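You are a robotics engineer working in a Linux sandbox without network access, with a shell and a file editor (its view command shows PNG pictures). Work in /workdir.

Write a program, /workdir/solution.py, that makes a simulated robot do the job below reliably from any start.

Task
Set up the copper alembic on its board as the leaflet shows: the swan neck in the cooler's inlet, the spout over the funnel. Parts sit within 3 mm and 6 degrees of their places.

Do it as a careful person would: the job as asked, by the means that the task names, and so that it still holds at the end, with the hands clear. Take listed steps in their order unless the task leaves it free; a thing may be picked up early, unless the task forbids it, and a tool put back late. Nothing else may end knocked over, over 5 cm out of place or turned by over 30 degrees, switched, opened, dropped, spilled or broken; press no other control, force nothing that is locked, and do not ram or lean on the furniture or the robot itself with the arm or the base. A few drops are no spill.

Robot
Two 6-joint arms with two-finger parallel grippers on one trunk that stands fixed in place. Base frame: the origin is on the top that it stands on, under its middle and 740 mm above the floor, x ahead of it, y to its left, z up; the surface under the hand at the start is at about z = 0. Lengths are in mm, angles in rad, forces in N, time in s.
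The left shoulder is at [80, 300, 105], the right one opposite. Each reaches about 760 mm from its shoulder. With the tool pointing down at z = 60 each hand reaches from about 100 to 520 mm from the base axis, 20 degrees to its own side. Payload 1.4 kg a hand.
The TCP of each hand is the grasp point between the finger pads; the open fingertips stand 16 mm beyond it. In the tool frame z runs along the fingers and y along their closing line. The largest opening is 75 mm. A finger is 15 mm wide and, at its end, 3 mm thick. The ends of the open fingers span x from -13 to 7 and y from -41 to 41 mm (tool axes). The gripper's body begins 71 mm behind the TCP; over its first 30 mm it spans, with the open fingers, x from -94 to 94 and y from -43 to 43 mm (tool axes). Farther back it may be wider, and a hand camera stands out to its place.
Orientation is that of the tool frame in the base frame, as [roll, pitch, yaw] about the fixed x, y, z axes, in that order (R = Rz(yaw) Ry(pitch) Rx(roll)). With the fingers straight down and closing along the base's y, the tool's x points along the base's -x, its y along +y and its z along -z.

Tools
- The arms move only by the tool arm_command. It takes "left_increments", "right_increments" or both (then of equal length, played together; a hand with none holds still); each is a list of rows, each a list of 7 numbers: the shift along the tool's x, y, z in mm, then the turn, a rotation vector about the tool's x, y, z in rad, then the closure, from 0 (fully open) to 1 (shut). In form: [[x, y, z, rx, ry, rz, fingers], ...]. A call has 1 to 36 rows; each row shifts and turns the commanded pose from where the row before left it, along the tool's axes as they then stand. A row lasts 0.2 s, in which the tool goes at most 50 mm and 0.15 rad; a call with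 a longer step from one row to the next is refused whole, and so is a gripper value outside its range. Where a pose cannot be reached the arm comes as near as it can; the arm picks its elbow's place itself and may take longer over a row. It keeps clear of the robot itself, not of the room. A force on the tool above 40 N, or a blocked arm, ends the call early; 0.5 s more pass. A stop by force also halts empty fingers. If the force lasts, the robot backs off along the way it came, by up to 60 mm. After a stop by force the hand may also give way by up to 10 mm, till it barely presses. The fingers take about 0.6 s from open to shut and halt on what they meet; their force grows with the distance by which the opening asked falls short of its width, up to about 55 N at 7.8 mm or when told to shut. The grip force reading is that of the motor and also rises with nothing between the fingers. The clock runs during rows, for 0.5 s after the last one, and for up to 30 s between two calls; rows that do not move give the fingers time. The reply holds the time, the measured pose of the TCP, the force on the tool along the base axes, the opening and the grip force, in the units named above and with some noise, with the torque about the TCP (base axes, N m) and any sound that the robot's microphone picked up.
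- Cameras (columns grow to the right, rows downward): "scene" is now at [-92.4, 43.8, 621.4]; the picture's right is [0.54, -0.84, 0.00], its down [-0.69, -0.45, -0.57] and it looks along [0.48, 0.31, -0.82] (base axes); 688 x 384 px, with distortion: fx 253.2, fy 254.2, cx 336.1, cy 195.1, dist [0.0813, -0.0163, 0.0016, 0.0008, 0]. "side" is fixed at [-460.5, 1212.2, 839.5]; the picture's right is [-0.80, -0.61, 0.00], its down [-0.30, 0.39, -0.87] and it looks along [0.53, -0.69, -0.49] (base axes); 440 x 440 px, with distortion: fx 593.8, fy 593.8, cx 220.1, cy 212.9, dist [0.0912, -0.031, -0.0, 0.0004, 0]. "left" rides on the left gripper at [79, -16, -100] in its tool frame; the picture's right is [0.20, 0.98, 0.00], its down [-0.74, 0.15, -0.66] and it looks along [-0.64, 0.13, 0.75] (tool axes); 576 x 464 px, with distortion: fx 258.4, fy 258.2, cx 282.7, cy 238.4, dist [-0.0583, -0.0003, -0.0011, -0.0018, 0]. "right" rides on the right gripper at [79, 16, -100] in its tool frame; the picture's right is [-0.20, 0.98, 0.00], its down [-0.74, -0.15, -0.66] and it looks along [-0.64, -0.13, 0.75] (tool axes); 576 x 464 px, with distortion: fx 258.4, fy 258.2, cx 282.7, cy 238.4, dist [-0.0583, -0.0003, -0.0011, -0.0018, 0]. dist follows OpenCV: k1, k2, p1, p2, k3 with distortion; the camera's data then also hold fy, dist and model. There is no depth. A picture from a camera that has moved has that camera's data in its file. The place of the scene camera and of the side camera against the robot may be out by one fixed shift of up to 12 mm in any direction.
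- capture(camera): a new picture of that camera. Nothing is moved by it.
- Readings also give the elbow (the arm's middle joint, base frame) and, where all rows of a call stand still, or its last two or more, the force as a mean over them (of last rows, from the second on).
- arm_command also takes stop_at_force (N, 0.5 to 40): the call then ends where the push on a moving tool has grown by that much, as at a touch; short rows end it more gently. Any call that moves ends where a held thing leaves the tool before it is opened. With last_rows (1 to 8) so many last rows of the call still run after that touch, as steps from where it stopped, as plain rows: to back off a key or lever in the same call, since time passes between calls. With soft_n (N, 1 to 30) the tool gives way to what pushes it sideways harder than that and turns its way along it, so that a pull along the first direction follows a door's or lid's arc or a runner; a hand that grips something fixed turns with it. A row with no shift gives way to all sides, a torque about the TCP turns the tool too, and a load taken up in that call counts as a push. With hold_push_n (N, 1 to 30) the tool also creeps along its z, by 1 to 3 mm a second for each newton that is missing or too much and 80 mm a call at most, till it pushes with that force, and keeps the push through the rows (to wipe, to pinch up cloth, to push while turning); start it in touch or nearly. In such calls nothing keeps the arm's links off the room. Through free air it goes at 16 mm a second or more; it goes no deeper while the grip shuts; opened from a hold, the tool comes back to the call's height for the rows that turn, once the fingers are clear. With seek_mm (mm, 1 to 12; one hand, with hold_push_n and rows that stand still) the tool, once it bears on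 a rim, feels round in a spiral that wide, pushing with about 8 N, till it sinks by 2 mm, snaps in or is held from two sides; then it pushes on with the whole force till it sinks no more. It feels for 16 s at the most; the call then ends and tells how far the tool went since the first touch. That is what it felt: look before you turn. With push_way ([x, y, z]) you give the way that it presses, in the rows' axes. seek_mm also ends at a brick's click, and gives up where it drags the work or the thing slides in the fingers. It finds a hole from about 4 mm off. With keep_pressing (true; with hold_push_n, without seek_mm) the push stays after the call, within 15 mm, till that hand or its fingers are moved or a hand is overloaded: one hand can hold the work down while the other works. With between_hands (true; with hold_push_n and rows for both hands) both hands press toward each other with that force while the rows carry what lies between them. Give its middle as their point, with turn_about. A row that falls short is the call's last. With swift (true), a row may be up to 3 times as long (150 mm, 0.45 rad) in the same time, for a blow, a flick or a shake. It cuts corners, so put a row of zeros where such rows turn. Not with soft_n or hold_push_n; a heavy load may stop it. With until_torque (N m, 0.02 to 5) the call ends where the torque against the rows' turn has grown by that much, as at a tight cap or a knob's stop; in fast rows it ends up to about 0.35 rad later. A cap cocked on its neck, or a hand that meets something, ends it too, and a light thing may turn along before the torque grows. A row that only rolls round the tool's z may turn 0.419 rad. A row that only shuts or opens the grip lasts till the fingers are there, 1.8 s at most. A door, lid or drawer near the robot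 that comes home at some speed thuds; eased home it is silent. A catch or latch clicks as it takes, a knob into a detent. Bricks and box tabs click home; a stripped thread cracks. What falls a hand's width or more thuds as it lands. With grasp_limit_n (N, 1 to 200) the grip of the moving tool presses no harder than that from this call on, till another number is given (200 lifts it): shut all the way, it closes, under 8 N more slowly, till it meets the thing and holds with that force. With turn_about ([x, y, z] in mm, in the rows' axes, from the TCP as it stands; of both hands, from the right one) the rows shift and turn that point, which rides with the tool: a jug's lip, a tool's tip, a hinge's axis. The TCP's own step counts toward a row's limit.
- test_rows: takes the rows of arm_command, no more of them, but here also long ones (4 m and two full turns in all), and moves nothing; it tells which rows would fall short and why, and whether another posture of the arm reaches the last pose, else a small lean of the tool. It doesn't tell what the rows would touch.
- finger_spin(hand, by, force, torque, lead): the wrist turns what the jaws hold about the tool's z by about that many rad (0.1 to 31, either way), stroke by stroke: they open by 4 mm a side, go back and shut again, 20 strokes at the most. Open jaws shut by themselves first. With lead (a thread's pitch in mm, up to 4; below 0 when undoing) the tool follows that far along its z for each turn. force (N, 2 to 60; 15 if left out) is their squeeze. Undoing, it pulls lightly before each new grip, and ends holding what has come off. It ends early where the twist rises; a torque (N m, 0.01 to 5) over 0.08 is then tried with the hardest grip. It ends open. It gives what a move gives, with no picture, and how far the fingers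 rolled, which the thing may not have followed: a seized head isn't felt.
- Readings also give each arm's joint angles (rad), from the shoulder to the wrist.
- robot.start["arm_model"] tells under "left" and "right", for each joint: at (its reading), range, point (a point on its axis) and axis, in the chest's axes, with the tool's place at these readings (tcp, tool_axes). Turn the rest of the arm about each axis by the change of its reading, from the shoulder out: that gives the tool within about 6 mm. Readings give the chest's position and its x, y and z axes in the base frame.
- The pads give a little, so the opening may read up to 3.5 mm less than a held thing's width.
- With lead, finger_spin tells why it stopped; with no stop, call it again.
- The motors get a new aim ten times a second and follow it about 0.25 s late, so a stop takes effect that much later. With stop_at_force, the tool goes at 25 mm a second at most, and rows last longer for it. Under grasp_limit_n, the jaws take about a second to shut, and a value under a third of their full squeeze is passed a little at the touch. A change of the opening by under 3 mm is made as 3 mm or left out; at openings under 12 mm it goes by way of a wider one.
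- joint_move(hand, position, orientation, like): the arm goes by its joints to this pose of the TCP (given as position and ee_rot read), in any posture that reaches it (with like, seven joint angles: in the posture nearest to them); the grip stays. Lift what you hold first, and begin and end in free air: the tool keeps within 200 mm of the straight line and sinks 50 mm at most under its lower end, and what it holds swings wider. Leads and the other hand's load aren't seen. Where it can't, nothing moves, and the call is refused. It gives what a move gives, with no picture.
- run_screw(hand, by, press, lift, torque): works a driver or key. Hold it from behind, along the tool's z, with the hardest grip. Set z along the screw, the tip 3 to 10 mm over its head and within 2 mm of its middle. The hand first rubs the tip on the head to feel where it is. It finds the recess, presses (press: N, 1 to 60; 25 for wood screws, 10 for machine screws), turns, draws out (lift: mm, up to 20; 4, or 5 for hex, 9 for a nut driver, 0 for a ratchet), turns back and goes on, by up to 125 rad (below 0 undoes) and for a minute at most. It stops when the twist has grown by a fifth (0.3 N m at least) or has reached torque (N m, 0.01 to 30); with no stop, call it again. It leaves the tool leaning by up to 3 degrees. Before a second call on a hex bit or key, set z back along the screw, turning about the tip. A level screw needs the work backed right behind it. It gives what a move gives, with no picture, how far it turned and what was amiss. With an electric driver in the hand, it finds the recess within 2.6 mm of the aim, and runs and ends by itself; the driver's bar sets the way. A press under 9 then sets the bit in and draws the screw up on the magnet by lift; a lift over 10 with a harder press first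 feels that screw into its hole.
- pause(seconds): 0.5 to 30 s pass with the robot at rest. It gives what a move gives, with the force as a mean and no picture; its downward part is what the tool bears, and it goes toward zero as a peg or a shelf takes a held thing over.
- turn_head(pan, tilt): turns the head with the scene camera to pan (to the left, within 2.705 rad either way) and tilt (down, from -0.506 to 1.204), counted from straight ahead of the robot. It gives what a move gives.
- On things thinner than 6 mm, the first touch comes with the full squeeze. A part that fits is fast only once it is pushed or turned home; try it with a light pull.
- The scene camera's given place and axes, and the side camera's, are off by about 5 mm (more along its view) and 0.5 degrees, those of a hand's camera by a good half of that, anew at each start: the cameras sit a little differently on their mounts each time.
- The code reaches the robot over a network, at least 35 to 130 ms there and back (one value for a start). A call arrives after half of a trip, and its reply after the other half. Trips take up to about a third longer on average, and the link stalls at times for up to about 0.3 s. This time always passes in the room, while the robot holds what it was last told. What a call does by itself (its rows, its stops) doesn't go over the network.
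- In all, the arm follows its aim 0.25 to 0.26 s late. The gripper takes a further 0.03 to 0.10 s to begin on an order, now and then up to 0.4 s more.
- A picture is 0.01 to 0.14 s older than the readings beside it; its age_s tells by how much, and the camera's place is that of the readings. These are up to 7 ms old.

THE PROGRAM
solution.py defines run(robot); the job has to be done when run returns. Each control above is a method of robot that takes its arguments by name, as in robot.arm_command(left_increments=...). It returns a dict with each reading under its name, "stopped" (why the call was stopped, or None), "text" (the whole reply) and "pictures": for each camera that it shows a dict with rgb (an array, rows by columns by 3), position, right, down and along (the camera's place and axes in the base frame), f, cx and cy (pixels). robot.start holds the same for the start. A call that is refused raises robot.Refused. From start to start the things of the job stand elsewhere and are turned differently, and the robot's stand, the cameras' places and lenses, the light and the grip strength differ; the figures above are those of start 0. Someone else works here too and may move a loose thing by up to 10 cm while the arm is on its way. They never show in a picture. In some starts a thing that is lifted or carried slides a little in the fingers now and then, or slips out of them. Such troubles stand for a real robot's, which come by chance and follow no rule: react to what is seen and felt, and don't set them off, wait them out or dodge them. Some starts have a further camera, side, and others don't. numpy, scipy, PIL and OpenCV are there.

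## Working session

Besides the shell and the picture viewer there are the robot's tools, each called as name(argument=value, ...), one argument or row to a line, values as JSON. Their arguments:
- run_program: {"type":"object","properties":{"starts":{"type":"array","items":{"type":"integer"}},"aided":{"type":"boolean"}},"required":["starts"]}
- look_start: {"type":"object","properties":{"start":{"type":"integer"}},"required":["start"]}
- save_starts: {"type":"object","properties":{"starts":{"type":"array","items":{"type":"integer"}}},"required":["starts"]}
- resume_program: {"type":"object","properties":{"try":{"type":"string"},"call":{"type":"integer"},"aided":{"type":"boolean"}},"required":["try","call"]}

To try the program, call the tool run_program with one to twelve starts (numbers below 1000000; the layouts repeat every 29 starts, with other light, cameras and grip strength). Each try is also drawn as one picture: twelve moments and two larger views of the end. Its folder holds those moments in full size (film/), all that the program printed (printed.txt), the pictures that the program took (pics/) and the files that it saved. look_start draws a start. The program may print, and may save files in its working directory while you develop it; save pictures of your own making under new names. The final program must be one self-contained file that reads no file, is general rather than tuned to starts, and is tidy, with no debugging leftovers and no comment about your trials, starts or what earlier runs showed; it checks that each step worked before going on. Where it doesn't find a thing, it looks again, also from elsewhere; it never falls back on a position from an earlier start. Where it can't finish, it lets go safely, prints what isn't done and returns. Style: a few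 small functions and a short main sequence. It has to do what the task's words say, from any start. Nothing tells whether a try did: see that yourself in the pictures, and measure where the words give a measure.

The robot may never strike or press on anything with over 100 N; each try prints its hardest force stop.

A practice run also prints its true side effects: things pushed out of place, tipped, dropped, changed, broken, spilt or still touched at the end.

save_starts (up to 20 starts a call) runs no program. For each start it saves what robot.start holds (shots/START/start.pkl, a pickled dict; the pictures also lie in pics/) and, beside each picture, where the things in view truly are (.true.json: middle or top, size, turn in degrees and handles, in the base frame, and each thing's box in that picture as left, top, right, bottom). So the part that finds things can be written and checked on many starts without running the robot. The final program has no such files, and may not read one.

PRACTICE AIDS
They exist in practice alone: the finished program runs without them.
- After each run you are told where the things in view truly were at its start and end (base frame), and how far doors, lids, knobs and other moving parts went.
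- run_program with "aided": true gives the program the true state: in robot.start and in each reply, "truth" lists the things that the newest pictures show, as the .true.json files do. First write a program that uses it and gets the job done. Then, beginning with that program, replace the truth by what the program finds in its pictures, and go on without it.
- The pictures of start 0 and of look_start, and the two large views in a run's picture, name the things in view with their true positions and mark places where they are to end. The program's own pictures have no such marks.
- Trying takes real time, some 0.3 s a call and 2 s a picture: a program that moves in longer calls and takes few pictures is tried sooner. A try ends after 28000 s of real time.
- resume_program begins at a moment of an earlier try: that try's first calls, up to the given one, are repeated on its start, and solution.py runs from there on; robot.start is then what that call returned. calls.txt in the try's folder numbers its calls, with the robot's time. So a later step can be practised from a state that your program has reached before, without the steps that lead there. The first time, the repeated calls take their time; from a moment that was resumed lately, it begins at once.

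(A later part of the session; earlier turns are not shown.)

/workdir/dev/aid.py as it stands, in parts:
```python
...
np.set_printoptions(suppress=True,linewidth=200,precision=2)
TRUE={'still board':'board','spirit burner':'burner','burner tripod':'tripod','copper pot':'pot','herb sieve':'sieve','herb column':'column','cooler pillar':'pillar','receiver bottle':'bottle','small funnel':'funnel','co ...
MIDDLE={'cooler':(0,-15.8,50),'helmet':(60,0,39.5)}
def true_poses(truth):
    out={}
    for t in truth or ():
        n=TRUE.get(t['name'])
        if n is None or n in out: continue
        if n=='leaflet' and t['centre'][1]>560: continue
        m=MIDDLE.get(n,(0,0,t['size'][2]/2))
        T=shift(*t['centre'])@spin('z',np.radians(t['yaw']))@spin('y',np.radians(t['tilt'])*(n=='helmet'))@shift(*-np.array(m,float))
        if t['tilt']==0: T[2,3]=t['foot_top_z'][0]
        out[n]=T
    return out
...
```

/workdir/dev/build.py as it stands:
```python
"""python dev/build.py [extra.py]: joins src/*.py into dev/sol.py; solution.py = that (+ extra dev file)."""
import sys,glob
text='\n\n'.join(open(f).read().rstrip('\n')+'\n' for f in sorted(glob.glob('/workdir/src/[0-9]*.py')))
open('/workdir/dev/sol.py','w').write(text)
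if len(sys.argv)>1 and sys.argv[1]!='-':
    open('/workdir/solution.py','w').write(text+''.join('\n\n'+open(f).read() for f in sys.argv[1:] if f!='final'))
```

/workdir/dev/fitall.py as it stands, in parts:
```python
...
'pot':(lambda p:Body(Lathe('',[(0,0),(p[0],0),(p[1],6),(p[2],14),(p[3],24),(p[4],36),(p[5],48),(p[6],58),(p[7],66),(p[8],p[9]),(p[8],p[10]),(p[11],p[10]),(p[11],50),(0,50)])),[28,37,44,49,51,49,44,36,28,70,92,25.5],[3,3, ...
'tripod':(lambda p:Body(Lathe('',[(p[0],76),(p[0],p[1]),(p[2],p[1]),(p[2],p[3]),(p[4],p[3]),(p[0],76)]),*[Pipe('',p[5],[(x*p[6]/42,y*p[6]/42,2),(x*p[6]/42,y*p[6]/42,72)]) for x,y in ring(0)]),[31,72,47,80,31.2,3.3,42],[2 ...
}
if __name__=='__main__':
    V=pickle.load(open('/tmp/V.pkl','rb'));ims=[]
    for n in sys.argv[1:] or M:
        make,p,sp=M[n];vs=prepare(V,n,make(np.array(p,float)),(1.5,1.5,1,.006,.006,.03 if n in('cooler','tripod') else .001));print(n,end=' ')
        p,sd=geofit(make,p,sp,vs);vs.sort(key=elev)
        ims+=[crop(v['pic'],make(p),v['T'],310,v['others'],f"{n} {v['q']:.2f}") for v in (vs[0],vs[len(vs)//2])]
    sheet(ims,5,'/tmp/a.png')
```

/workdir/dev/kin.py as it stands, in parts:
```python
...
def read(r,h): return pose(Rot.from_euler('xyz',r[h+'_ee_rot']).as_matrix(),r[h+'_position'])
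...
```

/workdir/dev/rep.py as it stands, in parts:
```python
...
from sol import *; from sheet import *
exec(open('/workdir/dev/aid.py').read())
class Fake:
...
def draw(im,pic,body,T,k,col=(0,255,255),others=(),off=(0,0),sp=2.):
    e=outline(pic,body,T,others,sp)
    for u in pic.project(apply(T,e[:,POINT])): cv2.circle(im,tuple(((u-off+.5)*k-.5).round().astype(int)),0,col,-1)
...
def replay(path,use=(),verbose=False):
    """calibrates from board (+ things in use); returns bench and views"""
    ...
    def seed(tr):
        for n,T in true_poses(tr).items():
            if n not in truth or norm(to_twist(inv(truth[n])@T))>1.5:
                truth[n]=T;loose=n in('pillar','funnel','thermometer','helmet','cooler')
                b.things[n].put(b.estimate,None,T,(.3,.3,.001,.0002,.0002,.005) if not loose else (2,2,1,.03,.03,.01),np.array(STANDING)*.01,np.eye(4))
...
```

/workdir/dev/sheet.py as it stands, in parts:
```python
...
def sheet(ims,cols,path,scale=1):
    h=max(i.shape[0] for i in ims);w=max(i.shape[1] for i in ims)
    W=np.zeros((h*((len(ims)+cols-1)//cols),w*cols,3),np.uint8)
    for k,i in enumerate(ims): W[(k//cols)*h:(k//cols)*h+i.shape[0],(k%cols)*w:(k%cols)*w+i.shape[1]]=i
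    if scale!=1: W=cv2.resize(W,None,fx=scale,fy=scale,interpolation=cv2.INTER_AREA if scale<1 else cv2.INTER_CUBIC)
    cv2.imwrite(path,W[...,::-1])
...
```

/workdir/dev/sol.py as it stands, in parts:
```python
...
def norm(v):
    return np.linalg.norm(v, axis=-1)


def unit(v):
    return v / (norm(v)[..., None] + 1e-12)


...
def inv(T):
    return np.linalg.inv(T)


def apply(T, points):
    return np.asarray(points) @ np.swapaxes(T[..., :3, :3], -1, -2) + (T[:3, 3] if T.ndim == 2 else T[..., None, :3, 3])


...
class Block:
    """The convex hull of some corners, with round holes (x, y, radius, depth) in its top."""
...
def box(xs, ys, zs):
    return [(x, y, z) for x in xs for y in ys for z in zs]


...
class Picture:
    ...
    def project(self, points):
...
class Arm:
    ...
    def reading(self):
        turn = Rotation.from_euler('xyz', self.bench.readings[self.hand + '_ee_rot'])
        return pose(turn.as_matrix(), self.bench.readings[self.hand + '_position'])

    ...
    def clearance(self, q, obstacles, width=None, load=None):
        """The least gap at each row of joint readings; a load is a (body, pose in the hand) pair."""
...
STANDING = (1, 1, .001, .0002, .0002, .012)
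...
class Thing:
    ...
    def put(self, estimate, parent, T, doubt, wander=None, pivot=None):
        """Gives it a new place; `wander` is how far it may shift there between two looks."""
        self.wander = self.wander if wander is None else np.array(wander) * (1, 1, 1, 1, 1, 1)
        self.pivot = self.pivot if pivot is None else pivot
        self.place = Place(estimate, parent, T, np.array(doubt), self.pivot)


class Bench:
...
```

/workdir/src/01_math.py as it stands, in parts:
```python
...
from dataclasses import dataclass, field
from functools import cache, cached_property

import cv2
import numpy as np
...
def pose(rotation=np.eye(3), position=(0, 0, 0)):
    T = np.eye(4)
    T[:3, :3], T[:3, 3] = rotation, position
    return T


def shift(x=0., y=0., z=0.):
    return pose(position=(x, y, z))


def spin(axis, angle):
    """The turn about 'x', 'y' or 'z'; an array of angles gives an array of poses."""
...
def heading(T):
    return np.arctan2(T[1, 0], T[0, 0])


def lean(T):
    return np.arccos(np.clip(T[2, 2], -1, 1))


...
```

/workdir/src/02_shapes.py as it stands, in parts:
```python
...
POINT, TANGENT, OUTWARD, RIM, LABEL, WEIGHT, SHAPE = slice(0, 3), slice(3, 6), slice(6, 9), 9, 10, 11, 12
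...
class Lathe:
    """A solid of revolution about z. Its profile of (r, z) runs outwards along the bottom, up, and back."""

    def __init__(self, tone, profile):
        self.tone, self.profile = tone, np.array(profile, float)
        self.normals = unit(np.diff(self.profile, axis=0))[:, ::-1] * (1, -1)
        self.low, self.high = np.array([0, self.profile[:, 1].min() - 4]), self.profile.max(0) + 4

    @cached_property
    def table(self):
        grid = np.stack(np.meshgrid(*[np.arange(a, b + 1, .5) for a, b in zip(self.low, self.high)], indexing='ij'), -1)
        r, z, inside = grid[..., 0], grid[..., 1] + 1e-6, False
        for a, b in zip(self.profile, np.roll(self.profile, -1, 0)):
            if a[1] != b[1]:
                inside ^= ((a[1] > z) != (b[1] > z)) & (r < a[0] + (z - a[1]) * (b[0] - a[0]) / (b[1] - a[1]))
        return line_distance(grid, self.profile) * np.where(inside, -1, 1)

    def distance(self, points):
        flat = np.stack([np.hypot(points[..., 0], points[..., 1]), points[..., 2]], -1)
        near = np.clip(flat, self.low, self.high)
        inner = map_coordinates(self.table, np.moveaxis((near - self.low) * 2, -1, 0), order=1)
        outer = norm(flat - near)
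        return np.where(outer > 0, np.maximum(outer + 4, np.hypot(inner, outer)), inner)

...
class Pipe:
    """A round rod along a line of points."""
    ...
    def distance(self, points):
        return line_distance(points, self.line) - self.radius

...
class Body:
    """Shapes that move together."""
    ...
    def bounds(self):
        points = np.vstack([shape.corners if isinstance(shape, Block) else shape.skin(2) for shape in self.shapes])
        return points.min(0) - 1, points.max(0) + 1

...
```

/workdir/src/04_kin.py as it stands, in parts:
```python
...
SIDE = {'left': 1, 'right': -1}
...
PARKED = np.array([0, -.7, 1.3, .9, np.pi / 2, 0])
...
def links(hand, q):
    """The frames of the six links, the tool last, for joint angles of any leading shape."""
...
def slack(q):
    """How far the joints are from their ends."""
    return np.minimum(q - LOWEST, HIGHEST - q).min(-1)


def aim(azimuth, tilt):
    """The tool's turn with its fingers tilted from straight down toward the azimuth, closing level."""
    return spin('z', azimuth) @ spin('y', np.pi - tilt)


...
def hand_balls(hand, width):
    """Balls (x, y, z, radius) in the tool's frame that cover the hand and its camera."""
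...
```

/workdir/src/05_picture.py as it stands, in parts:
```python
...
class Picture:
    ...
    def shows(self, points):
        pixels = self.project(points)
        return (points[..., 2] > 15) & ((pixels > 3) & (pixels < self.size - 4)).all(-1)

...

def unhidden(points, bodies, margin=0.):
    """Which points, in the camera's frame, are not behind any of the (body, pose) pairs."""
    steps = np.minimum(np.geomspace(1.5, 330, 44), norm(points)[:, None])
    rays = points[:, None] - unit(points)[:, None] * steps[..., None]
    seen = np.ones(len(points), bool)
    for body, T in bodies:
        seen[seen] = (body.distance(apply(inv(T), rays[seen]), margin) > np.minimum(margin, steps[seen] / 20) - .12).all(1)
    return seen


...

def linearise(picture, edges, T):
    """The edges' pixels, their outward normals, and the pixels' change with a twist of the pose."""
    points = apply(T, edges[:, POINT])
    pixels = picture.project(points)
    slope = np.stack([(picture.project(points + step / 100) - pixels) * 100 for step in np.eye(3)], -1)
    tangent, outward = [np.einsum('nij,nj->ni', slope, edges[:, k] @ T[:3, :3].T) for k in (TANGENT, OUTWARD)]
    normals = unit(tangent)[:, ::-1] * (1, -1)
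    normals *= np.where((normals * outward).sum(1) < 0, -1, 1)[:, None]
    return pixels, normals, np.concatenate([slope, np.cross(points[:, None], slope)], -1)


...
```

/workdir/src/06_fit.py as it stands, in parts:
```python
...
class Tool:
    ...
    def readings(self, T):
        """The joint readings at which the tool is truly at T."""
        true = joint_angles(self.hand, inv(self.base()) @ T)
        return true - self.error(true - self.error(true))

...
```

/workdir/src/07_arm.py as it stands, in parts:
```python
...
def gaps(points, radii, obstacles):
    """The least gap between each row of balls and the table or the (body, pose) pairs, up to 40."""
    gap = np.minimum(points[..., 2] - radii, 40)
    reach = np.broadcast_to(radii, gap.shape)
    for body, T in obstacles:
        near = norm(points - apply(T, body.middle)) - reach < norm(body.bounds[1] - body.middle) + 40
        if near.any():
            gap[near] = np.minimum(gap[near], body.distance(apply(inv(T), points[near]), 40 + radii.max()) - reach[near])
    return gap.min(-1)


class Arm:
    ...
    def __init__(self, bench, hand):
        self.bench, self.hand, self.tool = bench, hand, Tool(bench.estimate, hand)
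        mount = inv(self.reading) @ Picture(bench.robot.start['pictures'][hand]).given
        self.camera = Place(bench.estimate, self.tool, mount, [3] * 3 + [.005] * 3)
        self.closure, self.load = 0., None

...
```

View /tmp/a.png

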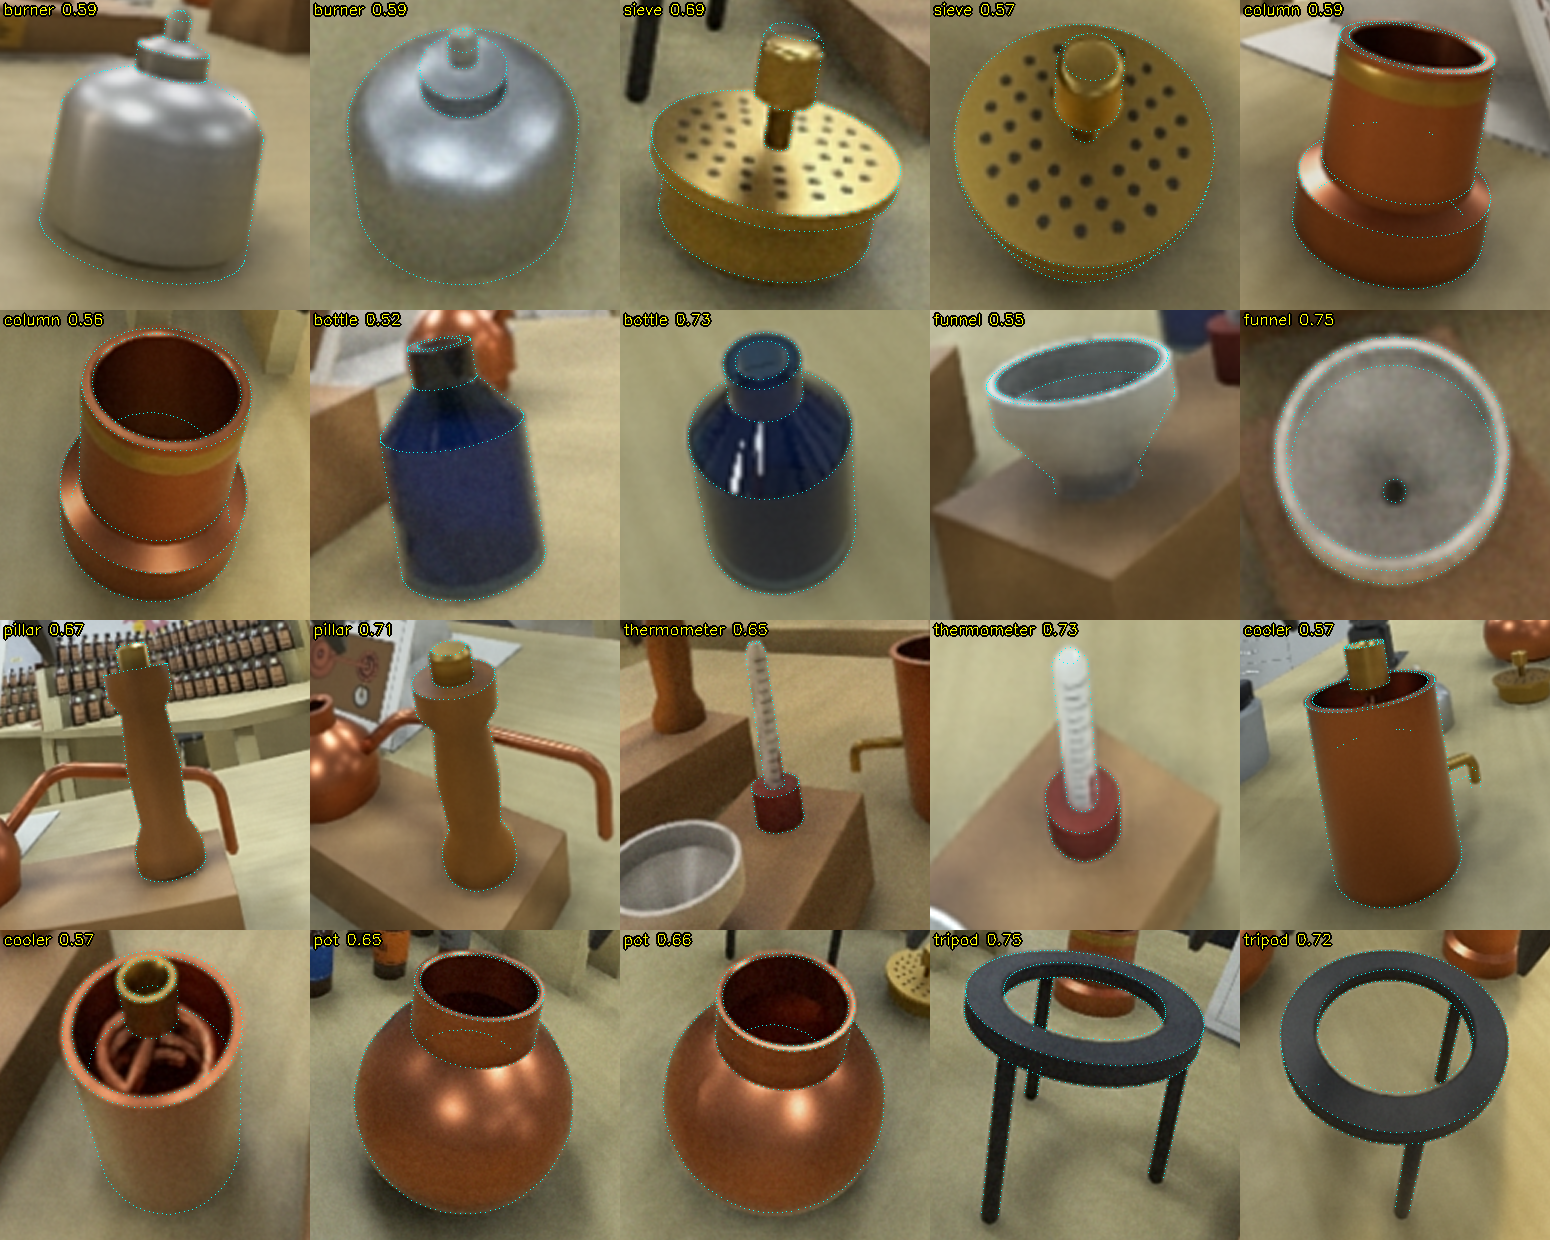

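View /tmp/b.png

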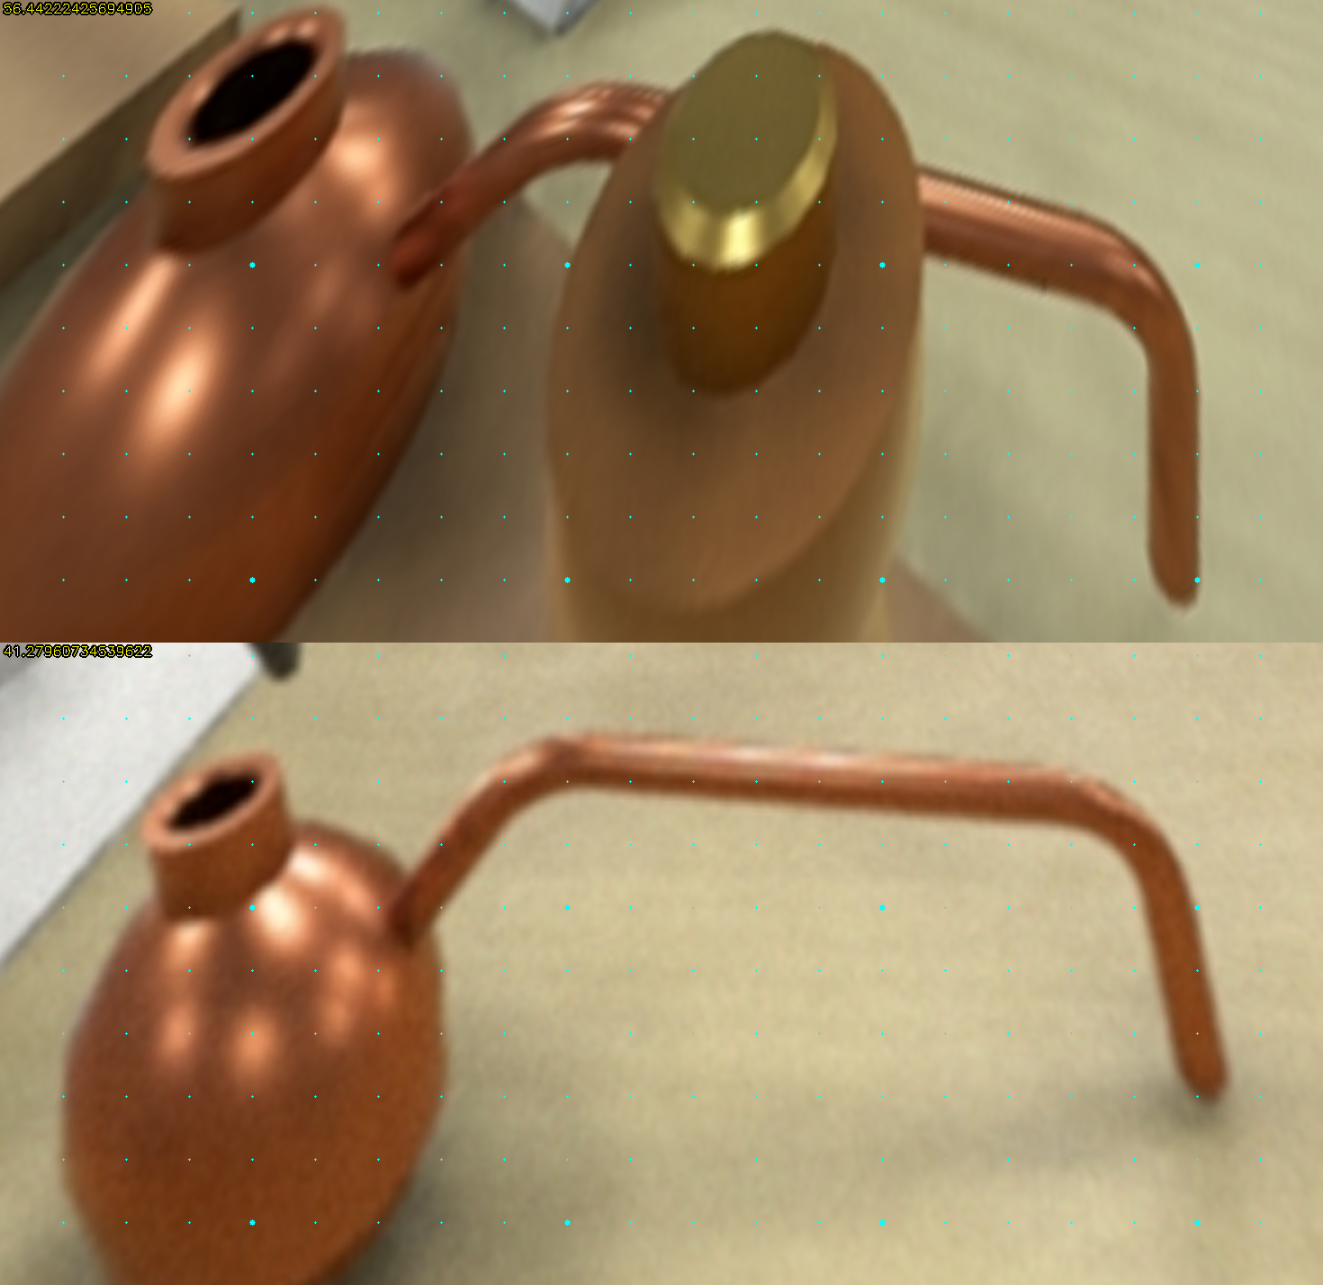

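```bash
cd /workdir; python - <<'E'
p='/workdir/src/05_picture.py';s=open(p).read()
a=s.index('def unhidden');b=s.index('def linearise')
s=s[:a]+'''def unhidden(points, bodies, margin=0., steps=np.geomspace(1.5, 400, 44)):
    """Which points, in the camera's frame, are not behind any of the (body, pose) pairs."""
    steps = np.minimum(steps, norm(points)[:, None])
    rays = points[:, None] - unit(points)[:, None] * steps[..., None]
    seen = np.ones(len(points), bool)
    for body, T in bodies:
        middle = apply(T, body.middle)
        near = seen & (norm(np.cross(unit(points), middle)) < body.radius + margin) & (norm(points) > norm(middle) - body.radius)
        if near.any():
            seen[near] = (body.distance(apply(inv(T), rays[near]), margin) > np.minimum(margin, steps[near] / 20) - .12).all(1)
    return seen


def outline(picture, body, T, others=(), spacing=3.):
    """The edges of a body at pose T, in the camera's frame, that the picture should show."""
    eye = inv(T)[:3, 3]
    edges = body.edges(eye, spacing * max(norm(eye - body.middle), 60) / picture.focal[0])
    edges = edges[picture.shows(apply(T, edges[:, POINT]))]
    edges = edges[unhidden(apply(T, edges[:, POINT] + .15 * edges[:, OUTWARD]), [(body, T)], 0, np.arange(1.5, 100, 2.2))]
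    return edges[unhidden(apply(T, edges[:, POINT] + .15 * edges[:, OUTWARD]), others, 1.5)]


'''+s[b:]
open(p,'w').write(s)
p='/workdir/src/02_shapes.py';s=open(p).read()
s=s.replace('''    @cached_property
    def skin(self):''','''    @cached_property
    def radius(self):
        return norm(self.bounds[1] - self.middle)

    @cached_property
    def skin(self):''')
open(p,'w').write(s)
p='/workdir/src/07_arm.py';s=open(p).read()
s=s.replace("norm(body.bounds[1] - body.middle) + 40","body.radius + 40")
open(p,'w').write(s)
p='/workdir/dev/aid.py';s=open(p).read()
s=s.replace("np.radians(t['tilt'])*(n=='helmet')","-np.radians(t['tilt'])*(n=='helmet')").replace("(60,0,39.5)","(60,0,26.5)").replace("if t['tilt']==0: T[2,3]=t['foot_top_z'][0]","if t['tilt']==0: T[2,3]=t['foot_top_z'][0]+13*(n=='helmet')")
open(p,'w').write(s)
p='/workdir/dev/fitall.py';s=open(p).read()
s=s.replace("'tripod':(","""'helmet':(lambda p:Body(Lathe('',[(0,0),(p[0],0),(p[0],p[1]),(p[2],p[1]),(p[2],p[3]),(p[4],36),(p[5],44),(p[6],50),(p[7],p[8]),(p[7],p[9]),(p[10],p[9]),(p[10],30),(0,30)]),Pipe('',p[11],[(20,0,p[12]),(41,0,p[13]),(49,0,p[14]),(58,0,p[15]),(131,0,p[16]),(139,0,p[17]),(p[18]-1.5,0,p[19]),(p[18],0,20),(p[18],0,p[20])])),[22,14,29,25,27,22.5,17,11,54,65,7,4,35,54,59,60,39.5,35,145,28,-11],[1,1,.3,3,2,2,2,1,2,2,1,.5,3,3,3,3,3,3,.3,2,2]),
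'tripod':(""").replace("(1.5,1.5,1,.006,.006,.03 if n in('cooler','tripod') else .001)","(1.5,1.5,1,.01 if n=='helmet' else .006,.006,.03 if n in('cooler','tripod','helmet') else .001)").replace("for v in (vs[0],vs[len(vs)//2])]","for v in (vs[::len(vs)//5][:5] if sys.argv[1:] else (vs[0],vs[len(vs)//2]))]")
open(p,'w').write(s)
E
python dev/build.py; cat > dev/mkV.py <<'E'
from rep import *
V=[]
for s in sys.argv[1:]:
    t0=time.time();b,views=replay(f'/workdir/runs/{s}/log.pkl',('helmet rest','glass rest'));print(time.time()-t0)
    V+=[dict(tag=v['tag'],T=v['T'],C=v['C'],data=v['r']['pictures'][v['arm'].hand],others=v['others'],s=s) for v in views if 'T' in v]
pickle.dump(V,open('/tmp/V.pkl','wb'))
E
export OMP_NUM_THREADS=1 OPENBLAS_NUM_THREADS=1; cd dev; python mkV.py 011_start17 011_start19 011_start26; python fitall.py helmet sieve
```

```text
8.49826192855835
11.903594017028809
10.508749961853027
helmet 18 rms 0.33 q 0.64 [22.06, 14.51, 28.29, 28.71, 26.86, 21.71, 15.75, 10.49, 53.3, 64.92, 6.7, 3.82, 33.7, 53.25, 58.36, 58.88, 37.06, 33.07, 145.88, 25.41, -11.0]
sieve 18 rms 0.30 q 0.59 [23.96, 13.21, 27.89, 16.32, 2.86, 27.17, 6.76, 40.47, 5.45, 42.24]
```

View /tmp/a.png

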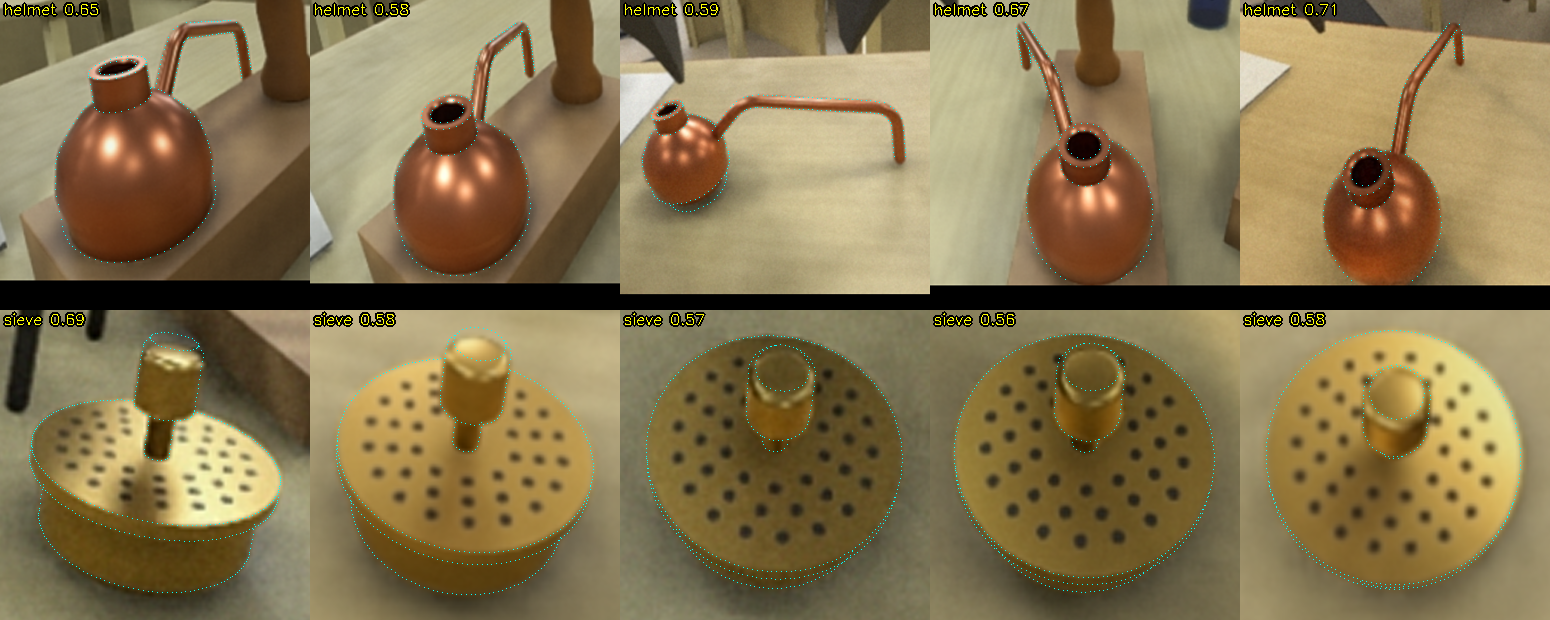

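```bash
cd /workdir; cat > /tmp/a.py <<'E'
import sys; sys.path.insert(0,'/workdir/dev')
from rep import *
import json
tr=pickle.load(open('truth.pkl','rb'))
P=set()
for s in range(29):
    st=pickle.load(open(f'shots/{s}/start.pkl','rb'))
    import glob
    for f in glob.glob(f'shots/{s}/pics/*.true.json'):
        d=json.load(open(f));d=d if isinstance(d,list) else d.get('things',d)
        if s in tr['stepped side']: P|={(t['name'],t['centre'][0],t['centre'][1]-tr['stepped side'][s]['centre'][1]) for t in d if t['name'] not in TRUE}
print(sorted(P))
ims=[]
def rect(pic,f,ur,vr,k,tag):
    U,W=np.meshgrid(np.arange(*ur,1/k),np.arange(vr[1],vr[0],-1/k))
    im=cv2.remap(pic.rgb,pic.project(apply(inv(pic.given),f(U,W))).astype('f4'),None,cv2.INTER_CUBIC)
    for x in range(-500,800,20):
        for z in range(-500,800,20): cv2.circle(im,(int((x-ur[0])*k),int((vr[1]-z)*k)),1 if z%100 or x%100 else 3,(0,0,255),-1)
    return lab(im,tag)
st,log=pickle.load(open('runs/011_start19/log.pkl','rb'));pic=Picture(log[2][2]['pictures']['scene'])
ims.append(rect(pic,lambda u,v:np.stack([422+0*u,415-u,v],-1),(-130,130),(-20,220),2,'side'))
ims.append(rect(pic,lambda u,v:np.stack([v,415-u,70+0*u],-1),(-220,100),(150,450),1.6,'phial tops'))
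st,log=pickle.load(open('runs/007_start0/log.pkl','rb'))
for d in (st['pictures']['side'],log[35][2]['pictures']['right']):
    pic=Picture(d);im=cv2.resize(pic.rgb,None,fx=1.1,fy=1.1,interpolation=cv2.INTER_CUBIC)
    T=true_poses(st['truth'])['leaflet'];draw(im,pic,Body(Block('paper', [(x, y, z) for x in (-210, 210) for y, z in ((-96, 0), (96, 0), (0, 265))])),inv(pic.given)@T,1.1,(255,0,0));ims.append(im[:,:520])
sheet(ims,2,'/tmp/a.png')
E
python /tmp/a.py
```

```text
[('essence phial', 307.0, 0.0), ('essence phial', 369.0, 0.0), ('stepped side', 430.0, 0.0), ('stepped side', 495.0, 0.0)]
```

View /tmp/a.png

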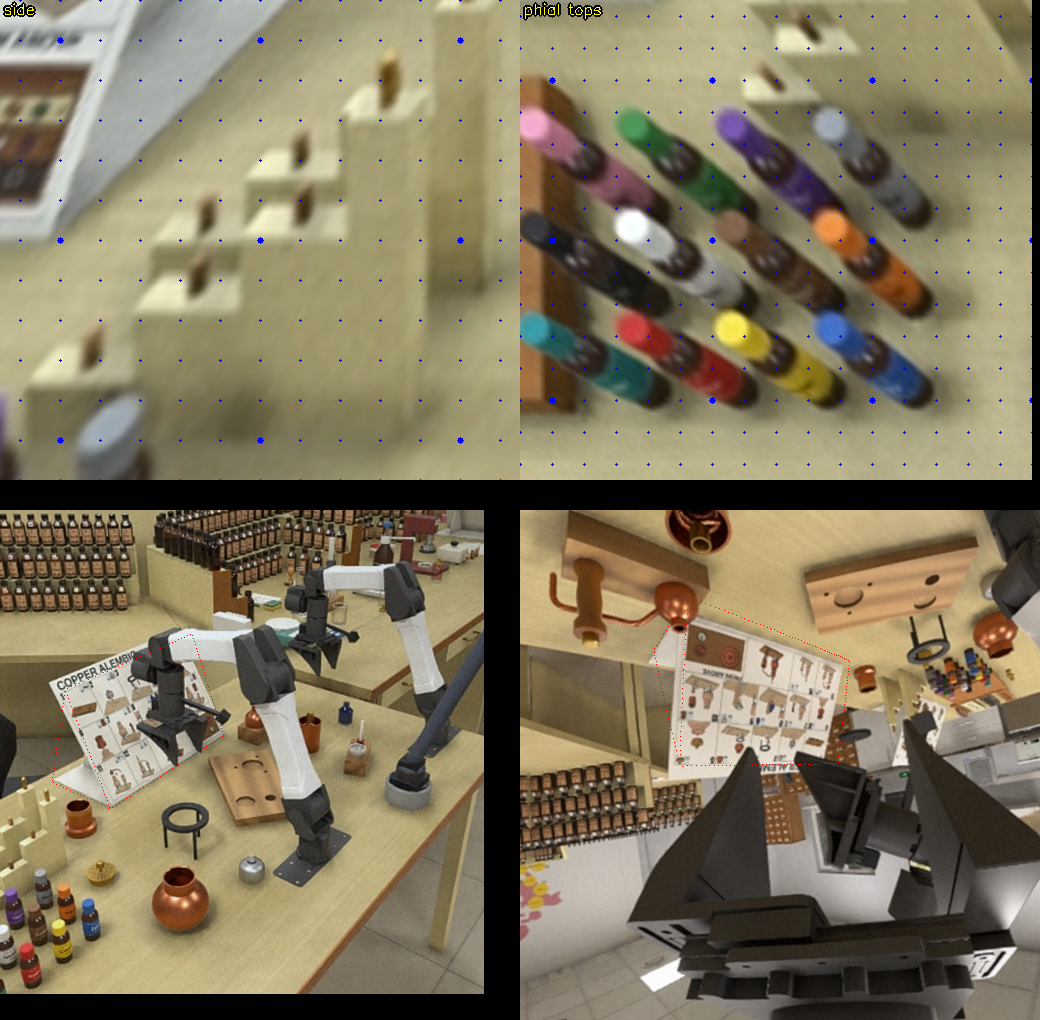

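```bash
cd /workdir; cat > src/03_parts.py <<'E'
# ---------------------------------------------------------------- the things of the job

@dataclass
class Grip:
    """Where the pads meet a part: their middle in its frame, the width there, and the opening to come with."""
    y: float
    z: float
    width: float
    opening: float = 75.


@dataclass
class Kind:
    """A thing's shape and symmetry (0 if round); for a part also its seat, how deep it enters, and its grips."""
    body: Body
    symmetry: int = 1
    support: str = None
    seat: np.ndarray = None
    depth: float = 0.
    grips: tuple = ()
    squeeze: float = 40.


def turned(tone, *numbers):
    return Lathe(tone, np.reshape(numbers, (-1, 2)))


LEGS = [(42 * np.cos(angle), 42 * np.sin(angle)) for angle in np.radians([30, 150, 270])]
HOLES = [(-70, 20, 26, 8), (75, 20, 12.3, 14), (75, -37, 21, 8)] + [(x - 70, y + 20, 4.2, 10) for x, y in LEGS]
STEPS = [Block('pale', box((x - 8, x + 8), ys, (0, z))) for x in (0, 65)
         for ys, z in (((-93, -57), 160), ((-57, -7), 122), ((-7, 43), 84), ((43, 93), 46))]
PEGS = [Pipe('brass', 3, [(x, y, z), (x, y, z + 21)]) for x in (0, 65) for y, z in ((-75, 160), (-32, 122))]
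PHIALS = [Pipe('phial', 14, [(x, y, 14), (x, y, 62)]) for x in (-185, -123, -61) for y in (0, 62, 124, 186)]

KINDS = {
    'board': Kind(Body(Block('wood', box((-135, 135), (-75, 75), (0, 23)), HOLES))),
    'leaflet': Kind(Body(Block('paper', [(x, y + t, z) for x in (-210, 210) for t in (0, 3) for y, z in ((-96, 0), (39, 265))]))),
    'other kit': Kind(Body(*STEPS, *PEGS, *PHIALS)),
    'helmet rest': Kind(Body(Block('wood', box((-80, 80), (-33, 33), (0, 40)), [(55, 0, 12.3, 14), (-45, 0, 23, 14)]))),
    'glass rest': Kind(Body(Block('wood', box((-55, 55), (-25, 25), (0, 40)), [(-30, 0, 5, 30), (30, 0, 5, 34)]))),
    'burner': Kind(
        Body(turned('silver', 0, 0, 24, 0, 25, 1, 25, 26.5, 22.6, 31, 18, 33.6, 9, 37.4, 9, 43.2, 3.1, 45.8, 3.1, 50.6, 1, 52.6, 0, 52.6)),
        0, 'board', shift(-70, 20, 15), 8, (Grip(0, 28, 50),)),
    'tripod': Kind(
        Body(turned('dark', 32.6, 76, 32.6, 72.2, 47, 72.2, 47, 80, 32.6, 80, 32.6, 76), *[Pipe('dark', 3.3, [(x, y, 2), (x, y, 72)]) for x, y in LEGS]),
        3, 'board', shift(-70, 20, 13), 10, (Grip(39, 80, 16, 42), Grip(-39, 80, 16, 42))),
    'pot': Kind(
        Body(turned('copper', 0, 0, 28, 0, 37, 6, 43.3, 14, 47.7, 24, 50, 36, 48, 48, 42.6, 58, 37, 66, 27.5, 71.2, 27.5, 92.4, 25.2, 92.4, 25.2, 10, 0, 10)),
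        0, 'tripod', shift(z=76), 4, (Grip(0, 90, 55),)),
    'sieve': Kind(
        Body(turned('brass', 0, 0, 24, 0, 24, 13.2, 27.9, 13.2, 27.9, 16.3, 2.9, 16.3, 2.9, 27.2, 6.8, 27.2, 6.8, 39, 5.4, 40.5, 0, 40.5)),
        0, 'pot', shift(z=79), 13, (Grip(0, 38, 14, 44),)),
    'column': Kind(
        Body(turned('copper', 0, 20, 29, 16, 29, 0, 32.5, 0, 32.5, 16, 26, 22, 26, 62, 23, 62, 23, 22, 0, 22)),
        0, 'pot', shift(z=78), 18, (Grip(0, 50, 52),)),
    'pillar': Kind(
        Body(turned('wood', 0, 0, 11.5, 0, 11.5, 14, 15.9, 14, 15.9, 21.3, 10.9, 32.7, 12.8, 58, 10.8, 83, 15.9, 92, 15.9, 103.7, 0, 103.7),
             turned('brass', 0, 103, 7.8, 103, 7.8, 114, 6.4, 116, 0, 116)),
        0, 'board', shift(75, 20, 9), 14, (Grip(0, 102, 32, 62),)),
    'bottle': Kind(
        Body(turned('blue', 0, 0, 20, 0, 20, 36.8, 9, 49, 9, 59.5, 6.1, 59.5, 6.1, 30, 0, 30)),
        0, 'board', shift(75, -37, 15), 8, (Grip(0, 32, 40, 68),)),
    'funnel': Kind(
        Body(turned('white', 0, 0, 4, 0, 4, 20, 9.2, 20, 9.2, 24, 18.9, 37, 18.9, 44.5, 17.1, 44.5, 17.1, 38, 2, 24, 0, 24)),
        0, 'bottle', shift(z=39.5), 20, (Grip(0, 44, 38, 64),), 20),
    'cooler': Kind(
        Body(turned('copper', 0, 0, 29.3, 0, 29.3, 80, 26.4, 80, 26.4, 14, 0, 14), turned('brass', 0, 82.3, 9, 82.3, 9, 100.3, 7, 100.3, 7, 85, 0, 85),
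             Pipe('brass', 2.6, [(0, -28, 22.7), (0, -53.5, 18.6), (0, -57.5, 13.6), (0, -57.5, 6)])),
        1, 'pillar', shift(z=104), 12, (Grip(0, 64, 58),)),
    'helmet': Kind(
        Body(turned('copper', 0, 0, 22, 0, 22, 14.5, 28.5, 14.5, 28.5, 28.7, 26.9, 36, 21.7, 44, 15.8, 50, 10.5, 53.3, 10.5, 65, 6.7, 65, 6.7, 10, 0, 10),
             Pipe('copper', 3.85, [(20, 0, 33.7), (41, 0, 53.3), (49, 0, 58.4), (58, 0, 58.9), (131, 0, 37), (139, 0, 33), (144, 0, 25.4), (145.5, 0, 20), (145.5, 0, -11)])),
        1, 'column', shift(z=47.5), 14, (Grip(0, 33, 57),)),
    'thermometer': Kind(
        Body(turned('white', 0, 0, 3.7, 0, 3.7, 97, 2, 100, 0, 100), turned('red', 0, 32, 9, 32, 9, 46, 0, 46)),
        0, 'helmet', shift(z=33), 32, (Grip(0, 66, 7.4, 40), Grip(0, 88, 7.4, 40)), 15),
}
ORDER = ('burner', 'tripod', 'pot', 'sieve', 'column', 'pillar', 'bottle', 'funnel', 'cooler', 'helmet', 'thermometer')
E
cat > src/10_plan.py <<'E'
# ---------------------------------------------------------------- choosing a grasp

TILTS, TURNS = np.radians(np.arange(0, 101, 10)), 24
PAD = np.array([-2.5, 0, 3])
STANDOFF = 50.


@cache
def grasps(name):
    """Poses of the tool in a part's frame by grip, tilt and turn, and which of them keep the hand off the part."""
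    kind, turns = KINDS[name], spin('z', np.arange(TURNS) * 2 * np.pi / TURNS)
    poses = np.array([[turns @ shift(0, grip.y, grip.z) @ aim(0., tilt) @ shift(*-PAD) for tilt in TILTS] for grip in kind.grips])
    free = np.ones(poses.shape[:3], bool)
    for hand, i in product(SIDE, range(len(poses))):
        for width, back in ((kind.grips[i].width + 10, 0), (kind.grips[i].opening, 15), (kind.grips[i].opening, 30)):
            balls = hand_balls(hand, round(width))
            free[i] &= (kind.body.distance(apply(poses[i] @ shift(z=-back), balls[:, :3]), 40) - balls[:, 3]).min(-1) > 1.5
    return poses, free


def merits(bench, arm, thing, T, rise):
    """How good each grasp is for taking or leaving a part at pose T and lifting it by `rise`; 0 if impossible."""
    poses, free = grasps(thing.name)
    tools, obstacles, merit = T @ poses, bench.obstacles(arm, thing), np.zeros(free.shape)
    q = arm.tool.readings(np.array([tools, tools @ shift(z=-STANDOFF), shift(z=rise) @ tools]))
    room = slack(q).min(0)
    for i, grip in enumerate(thing.kind.grips):
        good = free[i] & (room[i] > .06)
        if good.any():
            gap = arm.clearance(q[:, i, good].reshape(-1, 6), obstacles, grip.opening).reshape(3, -1)
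            gap = np.min([gap[0], gap[1] - 5, gap[2] - 5], axis=0)
            awkward = .5 * np.abs(lean(tools[i, good] @ spin('y', np.pi)) - .45) + .15 * norm(q[0, i, good, 4:] - (np.pi / 2, 0))
            merit[i, good] = (gap > 2) * np.sqrt(np.clip(gap / 22, 0, 1) * np.minimum(room[i, good] / .3, 1)) * np.exp(-awkward)
    return merit


@dataclass
class Plan:
    """An arm, its grip and grasp, and the part's turn about its own axis at the goal."""
    merit: float
    arm: Arm
    grip: Grip
    grasp: np.ndarray
    turn: float


def pairing(thing, arm, taking, leaving):
    """The grasp that serves best at both ends."""
    steps = range(0, TURNS, TURNS // (thing.kind.symmetry or TURNS))
    merit = np.array([np.sqrt(taking * np.roll(leaving, -step, -1)) for step in steps])
    step, *index = np.unravel_index(merit.argmax(), merit.shape)
    return Plan(merit.max(), arm, thing.kind.grips[index[0]], grasps(thing.name)[0][tuple(index)], steps[step] * 2 * np.pi / TURNS)


def seat_of(bench, thing):
    return bench.pose(bench.things[thing.kind.support]) @ thing.kind.seat


def plan_carry(bench, thing):
    """The best way to take a part to its seat."""
    here, seat = bench.pose(thing), seat_of(bench, thing)
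    rise = thing.kind.depth + 16
    plans = [pairing(thing, arm, merits(bench, arm, thing, here, rise + 8), merits(bench, arm, thing, seat, rise)) for arm in bench.arms]
    return max(plans, key=lambda plan: plan.merit)
E
python - <<'E'
p='/workdir/src/01_math.py';s=open(p).read()
s=s.replace("from functools import cache, cached_property\n","from functools import cache, cached_property\nfrom itertools import product\n").replace("np.clip(T[2, 2], -1, 1)","np.clip(T[..., 2, 2], -1, 1)")
open(p,'w').write(s)
p='/workdir/dev/aid.py';s=open(p).read()
s=s.replace("        n=TRUE.get(t['name'])\n","        n=TRUE.get(t['name'])\n        if t['name']=='stepped side' and t['tilt']==0: out['other kit']=shift(430,t['centre'][1])\n")
open(p,'w').write(s)
E
python dev/build.py; cat > /tmp/a.py <<'E'
import sys; sys.path.insert(0,'/workdir/dev')
from rep import *
tr=pickle.load(open('truth.pkl','rb'))
for n in ORDER: print(n,grasps(n)[1].sum(-1).tolist())
for s in range(29):
    st=pickle.load(open(f'shots/{s}/start.pkl','rb'));b=Bench(Fake(st));t0=time.time()
    for a in b.arms:
        T=links(a.hand,PARKED)[5];b.readings[a.hand+'_position']=T[:3,3];b.readings[a.hand+'_ee_rot']=Rotation.from_matrix(T[:3,:3]).as_euler('xyz')
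    P=true_poses([d[s] for d in tr.values() if s in d]);y=P['board'][1,3]
    P.setdefault('leaflet',shift(590,y+20)@spin('z',-np.pi/2));P.setdefault('other kit',shift(430,round((y+500)/50)*50+15))
    d=P['thermometer'][:3,3]-P['funnel'][:3,3];P.setdefault('glass rest',shift(*(P['funnel'][:2,3]+d[:2]/2))@spin('z',np.arctan2(d[1],d[0])))
    P.setdefault('helmet rest',shift(*P['pillar'][:2,3])@spin('z',heading(P['pillar']))@shift(-55))
    for n,T in P.items(): b.things[n].put(b.estimate,None,T,STANDING,STANDING,np.eye(4))
    out=[]
    for n in ORDER:
        t=b.things[n];p=plan_carry(b,t);out.append(f"{p.arm.hand[0]}{np.degrees(lean(p.grasp@spin('y',np.pi))):2.0f}:{p.merit:.2f}" if p.merit else '   ---  ')
        t.put(b.estimate,None,seat_of(b,t),STANDING)
    print('%2d'%s,*out,'%.0fs'%(time.time()-t0))
E
cp /tmp/a.py dev/plantest.py; export OMP_NUM_THREADS=1 OPENBLAS_NUM_THREADS=1; python /tmp/a.py
```

```text
burner [[24, 24, 24, 24, 24, 24, 24, 24, 24, 24, 24]]
tripod [[24, 24, 24, 24, 24, 24, 0, 0, 0, 0, 0], [24, 24, 24, 24, 24, 24, 0, 0, 0, 0, 0]]
pot [[24, 24, 24, 24, 24, 24, 24, 24, 24, 24, 24]]
sieve [[24, 24, 24, 24, 24, 24, 24, 24, 24, 24, 24]]
column [[24, 24, 24, 24, 24, 24, 24, 24, 24, 24, 24]]
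pillar [[24, 24, 24, 24, 24, 24, 24, 24, 24, 24, 24]]
bottle [[24, 24, 24, 24, 24, 24, 24, 24, 24, 24, 24]]
funnel [[24, 24, 24, 24, 24, 24, 24, 24, 24, 24, 24]]
cooler [[24, 24, 24, 24, 24, 24, 24, 24, 24, 24, 24]]
helmet [[14, 16, 14, 16, 14, 11, 9, 11, 11, 11, 11]]
thermometer [[24, 24, 24, 24, 24, 24, 24, 24, 24, 24, 24], [24, 24, 24, 24, 24, 24, 24, 24, 24, 24, 24]]
 0 l 0:0.52 l20:0.83 l30:0.95 l30:0.71 l40:0.84 r40:0.86 l40:0.50 l20:0.65 r50:0.45    ---   l60:0.73 3s
 1 l 0:0.50 l30:0.86 l30:0.88 l30:0.74 l40:0.84 r30:0.90 l10:0.68 l20:0.69 r30:0.47    ---   l50:0.65 3s
 2 l20:0.58 l20:0.84 l30:0.88 l40:0.58 l40:0.42 r30:0.95 r30:0.66 l20:0.71 l30:0.89    ---   l60:0.62 2s
 3 l20:0.58 l20:0.83 r30:0.96 l40:0.71 l60:0.40 r30:0.95 r30:0.65 r30:0.69 r30:0.92    ---   r50:0.68 2s
 4 r20:0.59 r30:0.87 r30:0.95 r30:0.73 r40:0.84 r30:0.95    ---   r20:0.73 r30:0.72    ---   r60:0.74 2s
 5 l20:0.58 l20:0.82 l30:0.90 l30:0.74 l40:0.80 r30:0.95 r30:0.63 l30:0.70 l30:0.88 l40:0.44 l60:0.73 3s
 6 r30:0.54 l30:0.86 r30:0.95 r30:0.75 l50:0.63 r30:0.95 r30:0.65 r30:0.71 r30:0.79    ---   r60:0.73 2s
 7 l20:0.57 l30:0.87 l30:0.95 l40:0.64 r40:0.76 r30:0.94 l10:0.68 l20:0.72    ---      ---   l60:0.73 3s
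 8 r10:0.53 r20:0.70    ---      ---      ---   r60:0.41 r30:0.64 r20:0.64    ---      ---      ---   2s
 9 l10:0.55 l30:0.86 l30:0.93 l30:0.75 l30:0.85 l40:0.88 l10:0.67 l20:0.73    ---      ---   l60:0.73 2s
10 l40:0.46 l30:0.85 r30:0.94 r30:0.75 r40:0.85 r30:0.95 r20:0.42 r20:0.73    ---      ---   r50:0.69 2s
11 r20:0.55 r20:0.83 r30:0.95 r30:0.73 r40:0.82 r20:0.76 r10:0.66 r10:0.50    ---      ---   r50:0.48 2s
12 r20:0.59 r20:0.82 r30:0.96 r30:0.75 r40:0.75 r40:0.88 r30:0.72 r20:0.70    ---   r60:0.34 r50:0.70 2s
13 l20:0.60 l20:0.82 l30:0.94 l40:0.71 l40:0.79 l30:0.83 l10:0.67 l20:0.73    ---      ---   l60:0.73 3s
14 l20:0.60 l30:0.86 l30:0.92 l40:0.69 r50:0.73 r30:0.94    ---   l20:0.72    ---   r50:0.28 l60:0.72 3s
15 r40:0.47 l30:0.86 r40:0.87 l40:0.70 l40:0.81 r20:0.92 r 0:0.52 r20:0.64 r30:0.84 r40:0.44 r50:0.43 2s
16 l40:0.44 r20:0.84 r30:0.95 r40:0.68 r30:0.80 r30:0.95 r30:0.66 r30:0.72    ---      ---   r60:0.73 2s
17 l20:0.60 r30:0.83 l30:0.87 l30:0.70    ---   r30:0.95 r30:0.65 l30:0.70 r40:0.49 r50:0.51 l60:0.74 2s
18 l20:0.53 l20:0.85 l30:0.94 l30:0.68 l40:0.68 r30:0.95 l30:0.66 l30:0.72    ---      ---   l60:0.70 2s
19 r20:0.58 r30:0.84 r40:0.87 r30:0.75 l50:0.77 r30:0.95 r10:0.60 r20:0.68 r30:0.90    ---   r60:0.68 2s
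20 l 0:0.53 l20:0.85 l30:0.95 l30:0.71 l40:0.78 r30:0.96 l30:0.68 l30:0.72 l30:0.56    ---   l60:0.72 2s
21 r20:0.54 r20:0.83 r40:0.83 r50:0.63 r50:0.72 r30:0.90 r10:0.63 r20:0.65 r30:0.90 r50:0.34    ---   2s
22 l 0:0.52 l20:0.82 l30:0.90 l30:0.74 l30:0.82 r30:0.95 l30:0.68 l30:0.71 r30:0.89    ---   l60:0.73 2s
23    ---   l30:0.86 l30:0.91 l30:0.74 l40:0.84 r30:0.96 l30:0.69 l30:0.73 r40:0.73    ---   l60:0.73 2s
24 r10:0.53 r30:0.77 r40:0.74 r40:0.45    ---   r40:0.70 r10:0.63 r20:0.66    ---      ---      ---   1s
25 r20:0.57 r20:0.79 r30:0.95 r30:0.72 r30:0.84 r40:0.88 r 0:0.54 r30:0.72 r30:0.88 r40:0.41 r60:0.73 2s
26 r20:0.59 l20:0.82 l30:0.91 r40:0.69 l40:0.75 r30:0.95 r30:0.71 l30:0.70 r40:0.63    ---   l60:0.73 2s
27    ---   l20:0.82 l40:0.84 l40:0.66 l50:0.72 r40:0.87 r30:0.65 r30:0.71 l40:0.72    ---   l60:0.62 2s
28 r50:0.43 l20:0.85 l30:0.95 l30:0.71 l40:0.74 r30:0.96 l 0:0.38 l20:0.68 r30:0.95    ---   l60:0.73 3s
```

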